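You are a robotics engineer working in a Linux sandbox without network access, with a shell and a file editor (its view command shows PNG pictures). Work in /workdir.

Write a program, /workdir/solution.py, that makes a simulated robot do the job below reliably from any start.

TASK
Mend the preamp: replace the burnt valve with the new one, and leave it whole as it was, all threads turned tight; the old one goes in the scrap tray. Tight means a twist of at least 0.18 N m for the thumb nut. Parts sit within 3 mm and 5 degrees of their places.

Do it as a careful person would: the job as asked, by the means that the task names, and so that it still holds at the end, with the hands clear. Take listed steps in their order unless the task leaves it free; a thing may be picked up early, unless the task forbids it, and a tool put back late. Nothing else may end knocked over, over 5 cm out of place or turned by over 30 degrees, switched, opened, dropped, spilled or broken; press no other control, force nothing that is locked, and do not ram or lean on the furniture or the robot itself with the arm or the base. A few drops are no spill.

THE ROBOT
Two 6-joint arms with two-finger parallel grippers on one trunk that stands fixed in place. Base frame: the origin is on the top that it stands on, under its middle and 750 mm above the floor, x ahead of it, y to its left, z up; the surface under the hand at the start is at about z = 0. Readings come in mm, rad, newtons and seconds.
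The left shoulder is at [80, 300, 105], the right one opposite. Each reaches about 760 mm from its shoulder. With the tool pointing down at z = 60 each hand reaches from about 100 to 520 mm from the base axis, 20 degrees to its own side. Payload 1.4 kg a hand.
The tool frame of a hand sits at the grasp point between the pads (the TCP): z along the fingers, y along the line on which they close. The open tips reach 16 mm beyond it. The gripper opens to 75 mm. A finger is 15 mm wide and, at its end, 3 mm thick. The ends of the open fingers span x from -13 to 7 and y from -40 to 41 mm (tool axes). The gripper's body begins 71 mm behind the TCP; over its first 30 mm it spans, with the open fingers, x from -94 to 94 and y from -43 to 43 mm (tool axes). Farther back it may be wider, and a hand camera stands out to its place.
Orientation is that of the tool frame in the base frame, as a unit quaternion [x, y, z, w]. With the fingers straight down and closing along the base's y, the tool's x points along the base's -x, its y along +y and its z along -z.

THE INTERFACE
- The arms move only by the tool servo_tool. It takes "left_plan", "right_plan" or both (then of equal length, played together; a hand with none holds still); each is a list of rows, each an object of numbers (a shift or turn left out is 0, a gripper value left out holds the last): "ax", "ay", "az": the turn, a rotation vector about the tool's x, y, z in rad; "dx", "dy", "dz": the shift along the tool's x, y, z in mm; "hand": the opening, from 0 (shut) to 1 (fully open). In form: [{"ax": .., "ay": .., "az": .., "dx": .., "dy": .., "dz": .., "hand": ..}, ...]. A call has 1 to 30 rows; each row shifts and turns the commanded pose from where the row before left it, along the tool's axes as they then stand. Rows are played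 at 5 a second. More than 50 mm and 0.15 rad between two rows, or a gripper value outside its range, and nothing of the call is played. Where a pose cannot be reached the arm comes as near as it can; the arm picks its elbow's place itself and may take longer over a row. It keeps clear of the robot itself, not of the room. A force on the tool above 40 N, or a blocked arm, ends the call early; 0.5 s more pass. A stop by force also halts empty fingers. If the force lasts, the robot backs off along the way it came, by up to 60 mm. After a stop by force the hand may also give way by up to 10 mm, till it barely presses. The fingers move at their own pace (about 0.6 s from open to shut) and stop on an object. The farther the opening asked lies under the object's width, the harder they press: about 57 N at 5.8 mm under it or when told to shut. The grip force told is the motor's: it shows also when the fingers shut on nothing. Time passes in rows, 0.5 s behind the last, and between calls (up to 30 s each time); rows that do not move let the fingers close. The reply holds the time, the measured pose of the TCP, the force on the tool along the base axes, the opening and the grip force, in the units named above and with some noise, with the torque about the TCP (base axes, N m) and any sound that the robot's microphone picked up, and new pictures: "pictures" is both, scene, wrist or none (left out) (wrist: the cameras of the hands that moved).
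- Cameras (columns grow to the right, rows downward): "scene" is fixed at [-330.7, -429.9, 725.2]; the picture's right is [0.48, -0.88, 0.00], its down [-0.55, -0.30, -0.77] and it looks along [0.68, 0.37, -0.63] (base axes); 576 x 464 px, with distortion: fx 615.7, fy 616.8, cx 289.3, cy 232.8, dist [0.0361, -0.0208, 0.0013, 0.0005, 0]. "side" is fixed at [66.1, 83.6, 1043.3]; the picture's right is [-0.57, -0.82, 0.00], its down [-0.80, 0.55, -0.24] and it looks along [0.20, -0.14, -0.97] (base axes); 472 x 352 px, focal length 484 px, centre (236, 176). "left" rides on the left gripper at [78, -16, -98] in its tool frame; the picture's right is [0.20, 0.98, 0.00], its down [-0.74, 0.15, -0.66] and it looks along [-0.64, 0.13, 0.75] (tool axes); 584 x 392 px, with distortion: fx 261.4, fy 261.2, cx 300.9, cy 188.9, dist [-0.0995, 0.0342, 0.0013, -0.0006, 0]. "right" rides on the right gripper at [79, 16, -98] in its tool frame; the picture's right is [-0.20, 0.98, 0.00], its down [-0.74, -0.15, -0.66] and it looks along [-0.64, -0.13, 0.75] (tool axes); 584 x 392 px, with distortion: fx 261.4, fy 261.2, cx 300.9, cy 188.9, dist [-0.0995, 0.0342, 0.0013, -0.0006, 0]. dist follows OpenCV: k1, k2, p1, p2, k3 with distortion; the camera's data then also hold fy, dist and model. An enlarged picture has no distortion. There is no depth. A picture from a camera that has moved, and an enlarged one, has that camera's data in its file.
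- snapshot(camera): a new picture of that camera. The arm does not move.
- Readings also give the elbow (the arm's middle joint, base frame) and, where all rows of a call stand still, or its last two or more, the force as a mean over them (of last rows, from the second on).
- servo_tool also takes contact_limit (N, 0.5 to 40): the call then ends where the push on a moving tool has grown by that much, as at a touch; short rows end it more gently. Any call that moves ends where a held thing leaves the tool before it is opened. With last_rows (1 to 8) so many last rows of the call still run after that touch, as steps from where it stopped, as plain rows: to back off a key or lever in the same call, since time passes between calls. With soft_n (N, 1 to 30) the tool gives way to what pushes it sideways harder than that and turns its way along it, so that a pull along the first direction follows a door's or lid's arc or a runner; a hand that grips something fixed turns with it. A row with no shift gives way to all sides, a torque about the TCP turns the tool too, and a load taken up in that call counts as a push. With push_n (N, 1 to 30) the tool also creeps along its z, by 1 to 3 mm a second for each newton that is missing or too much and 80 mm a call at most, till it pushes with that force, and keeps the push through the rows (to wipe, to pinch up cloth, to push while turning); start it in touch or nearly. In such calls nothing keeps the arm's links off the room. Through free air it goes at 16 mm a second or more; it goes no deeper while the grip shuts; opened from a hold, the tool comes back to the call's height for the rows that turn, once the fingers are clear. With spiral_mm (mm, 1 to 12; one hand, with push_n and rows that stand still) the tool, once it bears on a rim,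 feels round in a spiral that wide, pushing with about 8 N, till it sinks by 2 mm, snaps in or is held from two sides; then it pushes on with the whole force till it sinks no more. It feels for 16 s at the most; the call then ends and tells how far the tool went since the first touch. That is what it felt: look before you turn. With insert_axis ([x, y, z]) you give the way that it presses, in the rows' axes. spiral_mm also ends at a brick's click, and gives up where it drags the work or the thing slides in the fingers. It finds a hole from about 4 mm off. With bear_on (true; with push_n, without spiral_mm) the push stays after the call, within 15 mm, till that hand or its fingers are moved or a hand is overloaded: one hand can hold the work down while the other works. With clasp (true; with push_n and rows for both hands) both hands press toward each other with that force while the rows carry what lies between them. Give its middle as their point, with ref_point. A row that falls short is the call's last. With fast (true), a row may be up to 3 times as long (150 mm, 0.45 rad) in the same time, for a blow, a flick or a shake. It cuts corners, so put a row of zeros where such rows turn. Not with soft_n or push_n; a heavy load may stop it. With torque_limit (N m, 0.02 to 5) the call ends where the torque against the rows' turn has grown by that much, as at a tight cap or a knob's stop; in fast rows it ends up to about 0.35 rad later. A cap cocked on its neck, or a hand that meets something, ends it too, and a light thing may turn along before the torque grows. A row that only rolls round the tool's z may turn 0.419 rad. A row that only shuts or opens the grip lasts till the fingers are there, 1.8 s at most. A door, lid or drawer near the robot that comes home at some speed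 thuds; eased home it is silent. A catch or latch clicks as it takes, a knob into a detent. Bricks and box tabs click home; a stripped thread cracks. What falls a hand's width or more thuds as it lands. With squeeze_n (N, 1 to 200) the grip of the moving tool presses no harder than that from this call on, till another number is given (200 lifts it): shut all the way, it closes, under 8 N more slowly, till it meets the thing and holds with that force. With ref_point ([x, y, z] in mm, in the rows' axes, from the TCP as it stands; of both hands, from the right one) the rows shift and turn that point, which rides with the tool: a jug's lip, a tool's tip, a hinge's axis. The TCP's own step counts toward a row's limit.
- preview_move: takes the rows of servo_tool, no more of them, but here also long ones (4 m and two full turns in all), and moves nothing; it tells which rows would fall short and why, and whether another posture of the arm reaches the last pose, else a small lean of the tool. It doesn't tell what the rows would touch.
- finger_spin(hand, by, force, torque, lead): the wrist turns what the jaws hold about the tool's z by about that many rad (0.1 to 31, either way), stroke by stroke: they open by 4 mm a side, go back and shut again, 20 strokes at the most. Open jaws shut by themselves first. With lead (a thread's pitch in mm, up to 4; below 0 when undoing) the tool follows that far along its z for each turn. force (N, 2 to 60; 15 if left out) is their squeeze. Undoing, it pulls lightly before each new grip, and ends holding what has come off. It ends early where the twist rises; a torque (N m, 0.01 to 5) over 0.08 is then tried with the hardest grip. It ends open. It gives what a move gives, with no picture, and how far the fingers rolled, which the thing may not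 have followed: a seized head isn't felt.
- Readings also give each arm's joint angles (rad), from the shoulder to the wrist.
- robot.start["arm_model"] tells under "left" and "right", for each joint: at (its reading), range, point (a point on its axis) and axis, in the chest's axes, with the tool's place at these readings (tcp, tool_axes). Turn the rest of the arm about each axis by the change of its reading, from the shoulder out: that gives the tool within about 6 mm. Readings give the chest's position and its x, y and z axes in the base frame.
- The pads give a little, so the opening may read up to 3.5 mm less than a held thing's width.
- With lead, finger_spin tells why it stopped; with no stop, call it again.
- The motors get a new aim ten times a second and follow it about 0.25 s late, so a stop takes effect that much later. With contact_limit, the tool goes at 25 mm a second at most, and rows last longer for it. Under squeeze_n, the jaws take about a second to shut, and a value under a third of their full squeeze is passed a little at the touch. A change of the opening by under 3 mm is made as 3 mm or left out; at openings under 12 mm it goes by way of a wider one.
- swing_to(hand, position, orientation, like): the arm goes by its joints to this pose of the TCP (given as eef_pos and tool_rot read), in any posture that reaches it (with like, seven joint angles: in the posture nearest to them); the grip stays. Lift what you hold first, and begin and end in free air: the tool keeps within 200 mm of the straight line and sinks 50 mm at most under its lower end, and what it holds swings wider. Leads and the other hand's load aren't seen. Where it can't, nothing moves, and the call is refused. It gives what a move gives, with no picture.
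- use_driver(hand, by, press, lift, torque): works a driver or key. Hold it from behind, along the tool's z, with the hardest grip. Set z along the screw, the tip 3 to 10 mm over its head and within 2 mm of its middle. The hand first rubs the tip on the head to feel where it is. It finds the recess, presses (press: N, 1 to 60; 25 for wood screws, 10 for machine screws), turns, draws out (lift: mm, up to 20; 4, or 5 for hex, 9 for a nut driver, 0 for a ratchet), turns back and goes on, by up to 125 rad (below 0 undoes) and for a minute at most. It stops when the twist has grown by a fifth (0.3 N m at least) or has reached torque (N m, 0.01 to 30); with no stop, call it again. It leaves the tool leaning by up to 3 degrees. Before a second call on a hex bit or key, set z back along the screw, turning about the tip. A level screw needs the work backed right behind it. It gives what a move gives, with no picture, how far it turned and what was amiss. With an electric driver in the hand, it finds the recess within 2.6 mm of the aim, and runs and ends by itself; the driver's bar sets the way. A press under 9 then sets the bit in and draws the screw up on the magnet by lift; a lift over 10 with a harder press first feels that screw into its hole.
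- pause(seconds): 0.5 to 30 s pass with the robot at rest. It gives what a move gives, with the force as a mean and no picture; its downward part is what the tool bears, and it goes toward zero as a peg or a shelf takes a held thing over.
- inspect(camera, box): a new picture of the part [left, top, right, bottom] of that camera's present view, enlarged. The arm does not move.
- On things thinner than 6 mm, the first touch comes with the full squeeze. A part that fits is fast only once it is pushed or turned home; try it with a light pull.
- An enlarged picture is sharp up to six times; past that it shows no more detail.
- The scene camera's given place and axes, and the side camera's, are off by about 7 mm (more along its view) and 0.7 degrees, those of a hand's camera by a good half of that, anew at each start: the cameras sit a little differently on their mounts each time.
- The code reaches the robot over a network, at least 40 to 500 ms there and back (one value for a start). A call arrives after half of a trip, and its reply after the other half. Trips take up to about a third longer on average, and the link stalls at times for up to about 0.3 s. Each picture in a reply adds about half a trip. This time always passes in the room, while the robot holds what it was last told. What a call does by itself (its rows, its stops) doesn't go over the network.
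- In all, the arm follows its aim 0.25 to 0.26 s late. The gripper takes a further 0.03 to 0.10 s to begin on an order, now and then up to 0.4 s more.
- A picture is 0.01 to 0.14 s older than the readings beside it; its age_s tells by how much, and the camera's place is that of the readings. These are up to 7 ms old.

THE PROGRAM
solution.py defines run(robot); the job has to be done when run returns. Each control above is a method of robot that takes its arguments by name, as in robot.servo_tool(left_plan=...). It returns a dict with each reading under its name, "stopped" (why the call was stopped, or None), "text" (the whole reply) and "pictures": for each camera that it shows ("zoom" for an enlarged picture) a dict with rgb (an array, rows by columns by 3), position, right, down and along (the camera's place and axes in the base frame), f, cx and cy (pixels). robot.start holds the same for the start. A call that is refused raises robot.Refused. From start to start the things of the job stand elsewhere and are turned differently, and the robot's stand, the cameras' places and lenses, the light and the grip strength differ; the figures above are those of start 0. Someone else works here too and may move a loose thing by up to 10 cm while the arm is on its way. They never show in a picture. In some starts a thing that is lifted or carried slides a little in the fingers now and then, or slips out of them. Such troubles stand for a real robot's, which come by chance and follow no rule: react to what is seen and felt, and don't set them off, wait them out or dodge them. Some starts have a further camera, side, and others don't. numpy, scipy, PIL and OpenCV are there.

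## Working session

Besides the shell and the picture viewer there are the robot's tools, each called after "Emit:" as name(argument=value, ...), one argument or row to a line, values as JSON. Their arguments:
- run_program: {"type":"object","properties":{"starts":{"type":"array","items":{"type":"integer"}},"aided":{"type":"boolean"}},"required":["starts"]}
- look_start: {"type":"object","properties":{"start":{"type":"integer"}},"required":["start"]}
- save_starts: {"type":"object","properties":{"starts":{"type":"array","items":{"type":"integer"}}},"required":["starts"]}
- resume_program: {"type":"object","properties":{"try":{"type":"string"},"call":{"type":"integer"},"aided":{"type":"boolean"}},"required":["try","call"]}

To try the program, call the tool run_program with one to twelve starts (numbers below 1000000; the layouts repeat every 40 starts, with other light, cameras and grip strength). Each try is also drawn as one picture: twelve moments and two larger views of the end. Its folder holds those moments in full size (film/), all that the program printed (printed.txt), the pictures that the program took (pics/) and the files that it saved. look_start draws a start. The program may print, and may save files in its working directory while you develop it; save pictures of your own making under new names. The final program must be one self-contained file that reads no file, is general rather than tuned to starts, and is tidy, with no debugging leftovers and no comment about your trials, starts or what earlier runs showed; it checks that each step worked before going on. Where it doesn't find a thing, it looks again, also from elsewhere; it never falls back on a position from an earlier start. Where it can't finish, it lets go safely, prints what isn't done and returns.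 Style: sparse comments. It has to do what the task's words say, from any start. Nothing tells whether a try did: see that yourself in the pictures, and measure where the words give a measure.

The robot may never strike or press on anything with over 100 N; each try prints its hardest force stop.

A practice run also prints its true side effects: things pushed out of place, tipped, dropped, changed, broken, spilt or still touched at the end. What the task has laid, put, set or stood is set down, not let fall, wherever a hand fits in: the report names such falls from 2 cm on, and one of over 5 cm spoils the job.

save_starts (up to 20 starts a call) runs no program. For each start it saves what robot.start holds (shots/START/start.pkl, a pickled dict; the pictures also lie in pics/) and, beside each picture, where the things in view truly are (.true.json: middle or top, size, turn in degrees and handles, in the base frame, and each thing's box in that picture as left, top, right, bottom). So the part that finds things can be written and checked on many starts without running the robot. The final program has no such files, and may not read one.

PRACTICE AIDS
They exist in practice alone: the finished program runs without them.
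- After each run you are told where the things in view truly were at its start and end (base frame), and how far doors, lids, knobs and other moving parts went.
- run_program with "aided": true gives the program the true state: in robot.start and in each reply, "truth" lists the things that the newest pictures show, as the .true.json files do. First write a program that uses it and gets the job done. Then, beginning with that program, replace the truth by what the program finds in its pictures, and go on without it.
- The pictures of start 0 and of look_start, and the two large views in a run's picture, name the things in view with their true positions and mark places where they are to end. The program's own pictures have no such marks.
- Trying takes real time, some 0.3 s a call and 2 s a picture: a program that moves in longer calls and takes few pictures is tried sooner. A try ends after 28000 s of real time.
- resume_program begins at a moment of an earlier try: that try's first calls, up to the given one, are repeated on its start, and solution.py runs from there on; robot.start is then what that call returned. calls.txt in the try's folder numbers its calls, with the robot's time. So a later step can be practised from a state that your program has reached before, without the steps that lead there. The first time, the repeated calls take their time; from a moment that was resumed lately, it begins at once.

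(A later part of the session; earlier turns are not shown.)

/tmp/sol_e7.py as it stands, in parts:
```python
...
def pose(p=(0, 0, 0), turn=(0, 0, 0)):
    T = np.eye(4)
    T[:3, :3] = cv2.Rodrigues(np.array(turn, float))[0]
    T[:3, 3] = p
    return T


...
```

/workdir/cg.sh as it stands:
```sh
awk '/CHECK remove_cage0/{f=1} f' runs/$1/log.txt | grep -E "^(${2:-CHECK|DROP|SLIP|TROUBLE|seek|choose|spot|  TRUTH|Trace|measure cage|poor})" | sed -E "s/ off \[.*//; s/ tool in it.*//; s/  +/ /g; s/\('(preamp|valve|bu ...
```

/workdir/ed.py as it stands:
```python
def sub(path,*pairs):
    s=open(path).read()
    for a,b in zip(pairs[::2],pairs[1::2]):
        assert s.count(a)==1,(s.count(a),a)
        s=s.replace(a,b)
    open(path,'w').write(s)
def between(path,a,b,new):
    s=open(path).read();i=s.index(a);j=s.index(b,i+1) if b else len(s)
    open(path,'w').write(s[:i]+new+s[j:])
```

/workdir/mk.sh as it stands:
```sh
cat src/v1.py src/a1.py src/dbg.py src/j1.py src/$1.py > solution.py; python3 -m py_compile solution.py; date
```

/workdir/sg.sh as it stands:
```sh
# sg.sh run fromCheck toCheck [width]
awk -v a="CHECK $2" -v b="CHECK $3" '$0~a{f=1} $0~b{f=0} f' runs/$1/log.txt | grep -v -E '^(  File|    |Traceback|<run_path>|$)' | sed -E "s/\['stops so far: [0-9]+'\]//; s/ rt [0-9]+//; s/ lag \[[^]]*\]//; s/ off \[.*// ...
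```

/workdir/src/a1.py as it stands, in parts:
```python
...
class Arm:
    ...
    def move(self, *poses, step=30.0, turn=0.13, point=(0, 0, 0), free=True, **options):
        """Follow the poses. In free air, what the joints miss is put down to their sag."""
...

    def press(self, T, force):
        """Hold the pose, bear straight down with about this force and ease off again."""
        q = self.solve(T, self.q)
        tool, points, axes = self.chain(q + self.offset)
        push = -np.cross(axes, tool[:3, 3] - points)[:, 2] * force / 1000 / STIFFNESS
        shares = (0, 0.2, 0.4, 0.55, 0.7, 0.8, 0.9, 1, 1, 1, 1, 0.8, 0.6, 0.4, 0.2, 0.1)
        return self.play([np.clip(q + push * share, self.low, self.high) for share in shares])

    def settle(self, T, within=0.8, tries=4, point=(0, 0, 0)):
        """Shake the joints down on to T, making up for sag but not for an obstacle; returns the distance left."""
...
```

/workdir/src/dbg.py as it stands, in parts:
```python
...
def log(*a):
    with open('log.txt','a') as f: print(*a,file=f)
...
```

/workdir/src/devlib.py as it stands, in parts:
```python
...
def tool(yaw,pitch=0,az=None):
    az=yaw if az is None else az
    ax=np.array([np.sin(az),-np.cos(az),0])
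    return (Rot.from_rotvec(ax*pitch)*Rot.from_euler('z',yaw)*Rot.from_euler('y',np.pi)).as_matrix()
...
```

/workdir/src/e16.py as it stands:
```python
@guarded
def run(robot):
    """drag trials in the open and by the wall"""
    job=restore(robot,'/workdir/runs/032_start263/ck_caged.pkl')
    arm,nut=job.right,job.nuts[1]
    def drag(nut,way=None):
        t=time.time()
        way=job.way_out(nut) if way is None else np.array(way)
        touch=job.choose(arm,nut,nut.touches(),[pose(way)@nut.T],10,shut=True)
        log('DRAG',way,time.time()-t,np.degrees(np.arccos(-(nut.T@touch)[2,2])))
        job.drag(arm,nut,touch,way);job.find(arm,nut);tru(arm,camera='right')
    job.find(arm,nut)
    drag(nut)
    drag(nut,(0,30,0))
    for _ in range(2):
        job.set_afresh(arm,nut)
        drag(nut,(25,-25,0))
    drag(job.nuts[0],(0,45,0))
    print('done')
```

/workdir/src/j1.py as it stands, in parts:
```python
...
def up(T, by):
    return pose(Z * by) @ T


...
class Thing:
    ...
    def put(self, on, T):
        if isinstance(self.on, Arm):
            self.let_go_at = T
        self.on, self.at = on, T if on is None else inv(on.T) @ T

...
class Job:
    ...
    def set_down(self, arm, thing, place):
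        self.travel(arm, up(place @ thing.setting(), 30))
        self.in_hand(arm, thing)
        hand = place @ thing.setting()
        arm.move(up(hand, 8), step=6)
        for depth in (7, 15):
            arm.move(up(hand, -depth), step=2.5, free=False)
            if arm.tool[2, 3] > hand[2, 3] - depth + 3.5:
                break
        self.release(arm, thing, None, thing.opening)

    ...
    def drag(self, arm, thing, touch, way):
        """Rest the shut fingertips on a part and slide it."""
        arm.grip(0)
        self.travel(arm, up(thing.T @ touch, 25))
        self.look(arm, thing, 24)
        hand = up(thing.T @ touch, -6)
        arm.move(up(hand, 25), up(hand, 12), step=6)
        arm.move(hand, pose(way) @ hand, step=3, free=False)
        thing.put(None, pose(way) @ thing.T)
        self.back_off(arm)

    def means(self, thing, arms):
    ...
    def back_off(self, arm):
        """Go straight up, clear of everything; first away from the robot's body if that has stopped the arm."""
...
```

```bash
cd /workdir && grep -E "^(DRAG|spot|see thumb|identify|  TRUTH|TROUBLE|SLIP|choose)" runs/035_start263/log.txt | grep -v "0.00 0" | sed -E "s/\('(scrap tray|valve holder|valve|new valve|burnt valve|preamp|valve cage)'[^)]*\),? ?//g; s/ off \[.*//; s/ tool in it.*//; s/  +/ /g" | cut -c1-130; grep -A16 -m2 "^DRAG" runs/035_start263/log.txt | sed -E "s/ rt [0-9]+//; s/  +/ /g; s/ lag.*//" | cut -c1-140;  grep "out of reach" runs/035_start263/log.txt | sed -E "s/ rt [0-9]+//; s/  +/ /g" | cut -c1-280; cat /tmp/a1.txt | cut -c1-150 | tail -n +3
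```

```text
identify thumb nut 13 0.54 45 [191.59 0.01 10.34] tilt 180 next 0.00/0
identify thumb nut 18 0.95 75 [193.74 1.63 10.52] tilt 180 next 0.66/60
choose 162 [0. 0.]
DRAG [ 0. 45. 0.] 2.0523664951324463 19.999999999999993
see thumb nut right 19 0.76 42 [193.86 1.8 20.24] 180.00
identify thumb nut 21 0.93 93 [198.17 8.92 13.31] tilt 180 next 0.81/60
 TRUTH [('thumb nut', [208.0, 11.0, 8.0], 110.0, 180), ('thumb nut', [103.0, -107.0, 8.0], -154.0, 0), ]
choose 149 [0. 0.]
DRAG [ 0 30 0] 1.6951789855957031 19.999999999999993
see thumb nut right 22 0.84 47 [194.89 8.25 21.84] -179.98
identify thumb nut 24 0.90 90 [198.38 8.5 13.22] tilt 180 next 0.72/53
 TRUTH [('thumb nut', [208.0, 11.0, 8.0], 110.0, 180), ('thumb nut', [103.0, -107.0, 8.0], -154.0, 0), ]
choose 34 [106.2]
choose 13 [0.]
identify thumb nut 26 0.92 95 [215.83 15.67 9.34] tilt 180 next 0.70/54
choose 3 [0.]
see thumb nut left 27 0.95 54 [216.65 11.35 17.7 ] 179.99
see thumb nut left 28 0.79 45 [219.26 10.27 17.24] 179.99
spot thumb nut [180. 45.] 25.219516111547527 gap 12.73876520117404
TROUBLE Trouble('a thing slipped out of the fingers')
SLIP thumb nut [206.35 28.66 74.57]
 TRUTH [('thumb nut', [211.0, 52.0, 8.0], 161.0, 180), ('thumb nut', [103.0, -107.0, 8.0], -154.0, 0), ]
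identify thumb nut 31 0.82 83 [215.48 53.12 10.74] tilt 180 next 0.83/63
choose 8 [0.]
identify thumb nut 33 0.89 91 [195.24 45.32 9.32] tilt 180 next 0.82/62
choose 28 [0.]
see thumb nut right 34 1.00 58 [195.15 51.03 19.81] 179.99
see thumb nut right 35 0.95 55 [196.56 49.54 19.64] 179.99
spot thumb nut [210. 105.] -20.33557640848689 gap 32.27260540369675
see thumb nut right 38 0.72 42 [223.7 101.26 20.01] -128.41
identify thumb nut 40 0.93 84 [215.02 105.8 14.56] tilt 90 next 0.00/0
 TRUTH [('thumb nut', [230.0, 108.0, 14.0], 70.0, 90), ('thumb nut', [103.0, -107.0, 8.0], -154.0, 0), ]
choose 265 [0. 0.]
DRAG [ 25 -25 0] 2.874650239944458 35.000000000000014
see thumb nut right 41 0.92 60 [221.87 103.91 15.37] 160.87
identify thumb nut 43 0.96 86 [216.97 113.47 15.18] tilt 90 next 0.00/0
 TRUTH [('thumb nut', [232.0, 117.0, 13.0], 69.0, 90), ('thumb nut', [103.0, -107.0, 8.0], -154.0, 0), ]
choose 8 [0.]
see thumb nut right 44 0.97 63 [223.99 112.22 15.56] 159.18
TROUBLE Trouble('the right arm is stopped on its way')
 TRUTH [('thumb nut', [232.0, 117.0, 13.0], 69.0, 90), ('thumb nut', [103.0, -107.0, 8.0], -154.0, 0), ]
choose 6 [0.]
see thumb nut right 45 0.98 64 [226.14 111.63 14.01] 159.30
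see thumb nut right 46 0.98 64 [225.45 111.6 14.14] 158.58
spot thumb nut [210. 105.] -20.33557640848689 gap 32.31810572099753
see thumb nut right 49 0.74 48 [221.54 101.77 2.2 ] 159.81
identify thumb nut 51 0.95 72 [219.81 102.52 14.54] tilt 0 next 0.60/61
 TRUTH [('thumb nut', [234.0, 107.0, 8.0], -3.0, 0), ('thumb nut', [103.0, -107.0, 8.0], -154.0, 0), ]
choose 0 [0. 0.]
DRAG [ 25 -25 0] 2.7223033905029297 6.000000000000026
see thumb nut right 52 0.89 57 [216.83 105.58 0.79] -0.00
identify thumb nut 54 0.97 74 [217.84 106.89 14.29] tilt 0 next 0.62/63
 TRUTH [('thumb nut', [233.0, 111.0, 8.0], 27.0, 0), ('thumb nut', [103.0, -107.0, 8.0], -154.0, 0), ]
choose 123 [0. 3.3]
DRAG [ 0 45 0] 1.3867251873016357 19.999999999999993
see thumb nut right 55 0.79 50 [ 87.75 -114.13 3.82] 51.00
DRAG [ 0. 45. 0.] 2.0523664951324463 19.999999999999993
 289 right=1 squee=200 t 647.9 [216. -20.2 167.3] F [-1. -0.7 -0.4] T [0.03 0.01 0.01] w 0.0 40.3
travel right [190.12 5.26 59.61] height 140 gap 16
 290 right=27 t 654.5 [189.4 4.5 59.1] F [-0.2 0.1 1.2] T [-0.04 0.01 -0.01] w 0.0 39.7
miss 1.1
see thumb nut right 19 0.76 42 [193.86 1.8 20.24] 180.00 tool in it [ 4.45 2.69 -38.88] off [-0. -0.1 1.22 2.27 0.99 -1.26]
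 292 right=4 t 657.6 [190.4 4.9 41.6] F [-0.8 0.1 1.9] T [-0.01 0.01 0.01] w 0.0 39.9
miss 1.4
 293 right=21 t 662.6 [191.3 50.1 31.1] F [ 0.2 -2.6 -0.9] T [0. 0. 0.] w 0.0 39.6
 294 right=1 t 663.6 [191.3 50.1 31.9] F [-0.1 -0.8 0.4] T [-0.02 -0.03 0.04] w 0.0 40.3
 295 right=1 squee=200 t 664.8 [191.3 50.1 31.9] F [-0.1 0.3 -1. ] T [ 0.01 -0.01 0.02] w 43.5 0.0
 296 right=16 t 668.8 [190.7 49.3 160.7] F [0.5 1.6 1.1] T [-0.03 0.03 -0.02] w 43.5 0.1
vantage [180. 20. 165.] 129.42825891955846 0.6611787554844669
travel right [180. 20. 165.] height 163 gap 23
 297 right=11 t 672.9 [180.8 20.1 168.9] F [0.6 2.8 1.9] T [-0.07 -0.02 0.01] w 43.5 0.0
miss 4.0
see preamp hidden 20
--
DRAG [ 0 30 0] 1.6951789855957031 19.999999999999993
 301 right=1 squee=200 t 686.4 [180.5 19.2 168.5] F [0. 0.8 0.7] T [-0.03 0.03 0. ] w 0.0 41.8
travel right [198.17 14.05 62.41] height 115 gap 21
 302 right=8 t 688.8 [198.9 13.7 65.2] F [-0.4 0.9 -0.4] T [ 0.01 0.03 -0.05] w 0.0 41.4
miss 3.0
see thumb nut right 22 0.84 47 [194.89 8.25 21.84] -179.98 tool in it [ -4.02 5.41 -43.4 ] off [-0. -0.1 1.22 2.27 0.99 -1.26]
 304 right=5 t 691.8 [195.6 15.5 46. ] F [0.2 0. 1. ] T [-0.03 -0.01 -0.01] w 0.0 41.2
miss 4.6
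 305 right=17 t 696.0 [195.9 43.6 32.8] F [-0.4 -1.8 -0.2] T [ 0. -0.01 0.06] w 0.0 41.4
 306 right=1 t 696.9 [195.5 44.3 33.8] F [-0.1 -1.3 -0.7] T [-0.02 -0.02 0. ] w 0.0 41.4
 307 right=1 squee=200 t 698.2 [195.5 44.2 33.4] F [ 0.4 -0.7 -0.5] T [ 0.01 -0.01 0.02] w 44.5 0.1
 308 right=16 t 702.2 [195.5 43.6 160.5] F [ 0.2 -0.5 0.2] T [ 0. 0.04 -0.04] w 44.5 0.0
vantage [180. 20. 165.] 129.42825891955846 0.6845073739785418
travel right [180. 20. 165.] height 163 gap 46
 309 right=6 t 705.2 [179.7 21.3 168.7] F [0.4 2.5 0.6] T [-0.03 0. 0.02] w 44.5 0.1
miss 4.0
see preamp hidden 23
 377 right=6 t 872.5 [209.3 118.8 39.7] F [1.2 0.6 0.2] T [-0.05 0.04 -0.01] w 44.3 0.1 lag [-0.1 0.9 4.5 -4.5 0.7 0.3] ["right hand out of reach, approached as far as the arm can: row 4 (row 4: the arm would meet the robot's body; short by 5.0 mm and 0.0 rad)"]
 423 right=17 t 976.5 [ 88.5 -81.2 157. ] F [-0.7 -1. -1.2] T [0. 0.01 0.03] w 44.5 0.0 lag [ 0.3 -1.5 -1.1 -0. 0.2 1. ] ['right hand out of reach, approached as far as the arm can: row 17 (row 17: joint 4 at its end (1 is at the shoulder); short by 7.0 mm and 0.017 rad)']
63 [ 108. -130.   12.] in pre [  -3. -129.   12.] tilt 37 dir 104 ['rD', 'rD', 'rD', 'lD'] STUCK the hands cannot get at the thumb nut {'the hands can
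73 [ 263. -216.   41.] in pre [ 65. -38.  41.] tilt 180 dir 37 [] STUCK there is no room for the right hand {'there is no room for the right hand'}
[(('STUCK', 0), 1), (('STUCK', 4), 2), (('STUCK', 7), 1), (('ok', 0), 6), (('ok', 1), 5), (('ok', 2), 8), (('ok', 3), 13), (('ok', 4), 4)]
```

```bash
cd /workdir && cat > edit20.py <<'EOF'
from ed import sub
J='src/j1.py'
sub(J,'''        hand = up(thing.T @ touch, -6)
        arm.move(up(hand, 25), up(hand, 12), step=6)
        arm.move(hand, pose(way) @ hand, step=3, free=False)
        thing.put(None, pose(way) @ thing.T)
        self.back_off(arm)
''','''        arm.move(up(thing.T @ touch, 20), up(thing.T @ touch, 8), step=6)
        arm.settle(up(thing.T @ touch, 8), 1.5, 2)
        hand = arm.lower(thing.T @ touch, (7, 12, 17), 5.5)
        arm.move(pose(way) @ hand, step=3, free=False)
        thing.put(None, pose(way) @ thing.T)
        arm.move(up(arm.tool, 30), step=6, free=False)
''')
sub(J,'''        for depth in (7, 15):
            arm.move(up(hand, -depth), step=2.5, free=False)
            if arm.tool[2, 3] > hand[2, 3] - depth + 3.5:
                break
''','''        arm.lower(hand, (7, 15), 3.5)
''')
sub('src/a1.py','''    def press(self, T, force):''','''    def lower(self, T, depths, short):
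        """Aim ever deeper under T until the hand is held up that much short; returns the last aim."""
        for depth in depths:
            aim = pose(-depth * Z) @ T
            self.move(aim, step=2.5, free=False)
            if self.tool[2, 3] > aim[2, 3] + short:
                break
        return aim

    def press(self, T, force):''')
EOF
python3 edit20.py; sed -i 's/drag(job.nuts\[0\],(0,45,0))/drag(job.nuts[0],(0,35,0))/; s/drag(nut,(25,-25,0))/drag(nut,(10,-35,0))/' src/e16.py; sh mk.sh e16
```

```text
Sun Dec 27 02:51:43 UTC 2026
```

Emit:
resume_program(
  try="032_start263",
  call=265,
  aided=true,
)

```text
start 263: the program ran to its end; ended at 999 s after 159 calls; force stops 0; side effects: none; picture: runs/036_start263/film.png
truly, at the start (base frame, mm): preamp middle [237.0, -142.0, 64.0], turned -94.0 degrees; valve cage middle [240.0, -102.0, 75.0], turned -94.0 degrees; valve middle [241.0, -76.0, 73.0], turned -94.0 degrees; valve middle [280.0, 189.0, 42.0], turned -113.0 degrees; thumb nut middle [244.0, -41.0, 121.0], turned -94.0 degrees; thumb nut middle [236.0, -163.0, 121.0], turned -94.0 degrees; burnt valve middle [238.0, -128.0, 73.0], turned -94.0 degrees; scrap tray inside top [284.0, -363.0, 4.0], turned -82.0 degrees; green plug middle [452.0, 309.0, 7.0], turned -90.0 degrees; red lead middle [334.0, 329.0, 4.0]; green plug middle [452.0, 349.0, 7.0], turned -90.0 degrees; blue lead middle [334.0, 389.0, 4.0]; scrap tray middle [284.0, -363.0, 15.0], turned -82.0 degrees; red plug middle [242.0, 309.0, 7.0], turned -90.0 degrees; valve holder middle [280.0, 189.0, 10.0], turned -113.0 degrees; red plug middle [242.0, 349.0, 7.0], turned -90.0 degrees
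truly, at the end (base frame, mm): preamp middle [237.0, -142.0, 64.0], turned -94.0 degrees; valve cage middle [241.0, -103.0, 75.0], turned -94.0 degrees; valve middle [241.0, -76.0, 73.0], turned -94.0 degrees; valve middle [238.0, -128.0, 73.0], turned -93.0 degrees; thumb nut middle [252.0, 101.0, 10.0], turned -58.0 degrees; thumb nut middle [100.0, -93.0, 8.0], turned -154.0 degrees; burnt valve middle [290.0, -362.0, 19.0], turned 83.0 degrees; scrap tray inside top [284.0, -363.0, 4.0], turned -82.0 degrees; red plug middle [242.0, 349.0, 7.0], turned -90.0 degrees; blue plug middle [242.0, 369.0, 7.0], turned -90.0 degrees; red plug middle [242.0, 309.0, 7.0], turned -90.0 degrees; blue plug middle [242.0, 409.0, 7.0], turned -90.0 degrees; red lead middle [334.0, 329.0, 4.0]; blue lead middle [334.0, 389.0, 4.0]; yellow plug middle [242.0, 429.0, 7.0], turned -90.0 degrees; yellow plug middle [242.0, 469.0, 7.0], turned -90.0 degrees
done
```

```bash
cd /workdir && cat > dg.sh <<'EOF'
grep -E "^(DRAG|spot|  TRUTH|TROUBLE|SLIP)" runs/$1/log.txt | sed -E "s/\('(scrap tray|valve holder|valve|new valve|burnt valve|preamp|valve cage)'[^)]*\),? ?//g; s/ off \[.*//; s/ tool in it.*//; s/  +/ /g" | cut -c1-130; grep -A18 -m2 "^DRAG" runs/$1/log.txt | sed -E "s/ rt [0-9]+//; s/  +/ /g; s/ lag.*//; s/ off \[.*//" | grep -v -E "^(miss|vantage|travel)" | cut -c1-120
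EOF
sh dg.sh 036_start263
```

```text
DRAG [ 0. 45. 0.] 1.624936580657959 19.999999999999993
 TRUTH [('thumb nut', [207.0, 5.0, 8.0], 111.0, 180), ]
DRAG [ 0 30 0] 1.5190956592559814 19.999999999999993
 TRUTH [('thumb nut', [207.0, 5.0, 8.0], 111.0, 180), ]
spot thumb nut [180. 45.] 25.219516111547527 gap 11.503334191550044
 TRUTH [('thumb nut', [172.0, 53.0, 14.0], 114.0, 90), ('thumb nut', [103.0, -107.0, 8.0], -154.0, 0), ]
DRAG [ 10 -35 0] 2.2682814598083496 35.000000000000014
 TRUTH [('thumb nut', [177.0, 41.0, 13.0], -70.0, 90), ('thumb nut', [103.0, -107.0, 8.0], -154.0, 0), ]
spot thumb nut [225. 105.] -22.17847799910038 gap 33.733486028106014
 TRUTH [('thumb nut', [252.0, 107.0, 8.0], -63.0, 0), ('thumb nut', [103.0, -107.0, 8.0], -154.0, 0), ]
DRAG [ 10 -35 0] 4.058516502380371 6.000000000000026
 TRUTH [('thumb nut', [252.0, 101.0, 10.0], -58.0, 38), ('thumb nut', [103.0, -107.0, 8.0], -154.0, 0), ]
DRAG [ 0 35 0] 1.97072172164917 19.999999999999993
 TRUTH [('thumb nut', [252.0, 101.0, 10.0], -58.0, 38), ('thumb nut', [100.0, -93.0, 8.0], -154.0, 0), ]
DRAG [ 0. 45. 0.] 1.624936580657959 19.999999999999993
 289 right=1 squee=200 t 638.4 [217.3 19.8 167.8] F [-0.7 -0.6 0.4] T [ 0. -0.01 0.03] w 0.0 40.5
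 290 right=26 t 644.5 [188.9 5.1 61.2] F [0.5 2.7 0.7] T [ 0.01 -0.01 0. ] w 0.0 40.1
see thumb nut right 19 0.76 42 [193.57 2.06 21.69] -179.99 tool in it [ 4.65 2.99 -39.56]
 292 right=4 t 647.6 [189.8 4.7 44.2] F [0.3 1.2 0.6] T [0.02 0.04 0. ] w 0.0 40.1
 293 right=12 t 650.7 [189.7 6.1 43.6] F [-0.1 0.3 -0.3] T [0.03 0.02 0.02] w 0.0 40.8
settle 0.5
 294 right=6 t 652.7 [190. 6.3 34.5] F [-0.4 1.5 5.3] T [-0.02 0.04 0. ] w 0.0 40.5
 295 right=15 t 656.5 [189.9 50.2 30.3] F [-0.1 -2.1 -0.1] T [0.01 0.01 0.02] w 0.0 40.0
 296 right=5 t 658.2 [189.8 49.8 59.2] F [ 0.3 -0.2 -1.1] T [-0.05 0. 0.01] w 0.0 40.8
 297 right=12 t 662.6 [214.4 19.5 164.6] F [-0.2 -0.5 -0.8] T [0.01 0. 0.03] w 0.0 39.8
see preamp right 20 0.92 33 [ 225.92 -143.29 0. ] -93.70 tool in it [-162.05 -22. 164.84]
identify thumb nut 21 0.59 54 [207.03 -8.81 52.91] tilt 90 next 0.00/0
--
DRAG [ 0 30 0] 1.5190956592559814 19.999999999999993
 307 right=1 squee=200 t 691.7 [215.3 19.9 166.9] F [ 0.2 0.7 -0.5] T [0.01 0.01 0.02] w 0.0 40.2
 308 right=19 t 696.3 [191.1 4.9 61.3] F [ 0.4 2.3 -0.7] T [-0.01 0.02 -0.01] w 0.0 40.0
see thumb nut right 27 0.74 39 [193.71 2.8 21.67] 180.00 tool in it [ 2.64 2.05 -39.6 ]
 310 right=4 t 699.1 [188.9 5.4 43.8] F [0.1 0.2 1.7] T [-0.03 0.01 -0.03] w 0.0 40.5
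 311 right=12 t 702.3 [190. 6.1 42.8] F [-0.8 -1. -0.6] T [ 0. 0. -0.03] w 0.0 40.7
settle 1.0
 312 right=6 t 704.2 [190.2 7.9 34.4] F [-1.5 0.4 3.5] T [-0.02 0.07 0. ] w 0.0 40.2
 313 right=10 t 706.9 [190. 37.4 29.5] F [-0.2 -1.5 -1. ] T [0.03 0. 0.02] w 0.0 39.7
 314 right=6 t 708.9 [190.9 38.8 58.4] F [-0.4 0.5 -0.7] T [ 0.01 -0.03 0. ] w 0.0 40.3
 315 right=12 t 713.1 [214.9 21.2 164.1] F [-0.3 0. -1.2] T [ 0.02 -0.03 0.01] w 0.0 40.2
see preamp right 28 0.94 33 [ 226.02 -143.04 0. ] -93.59 tool in it [-163.55 -21.39 164.16]
identify thumb nut 29 0.00 0 [199.63 6.52 15.1 ] tilt 0 next 
```

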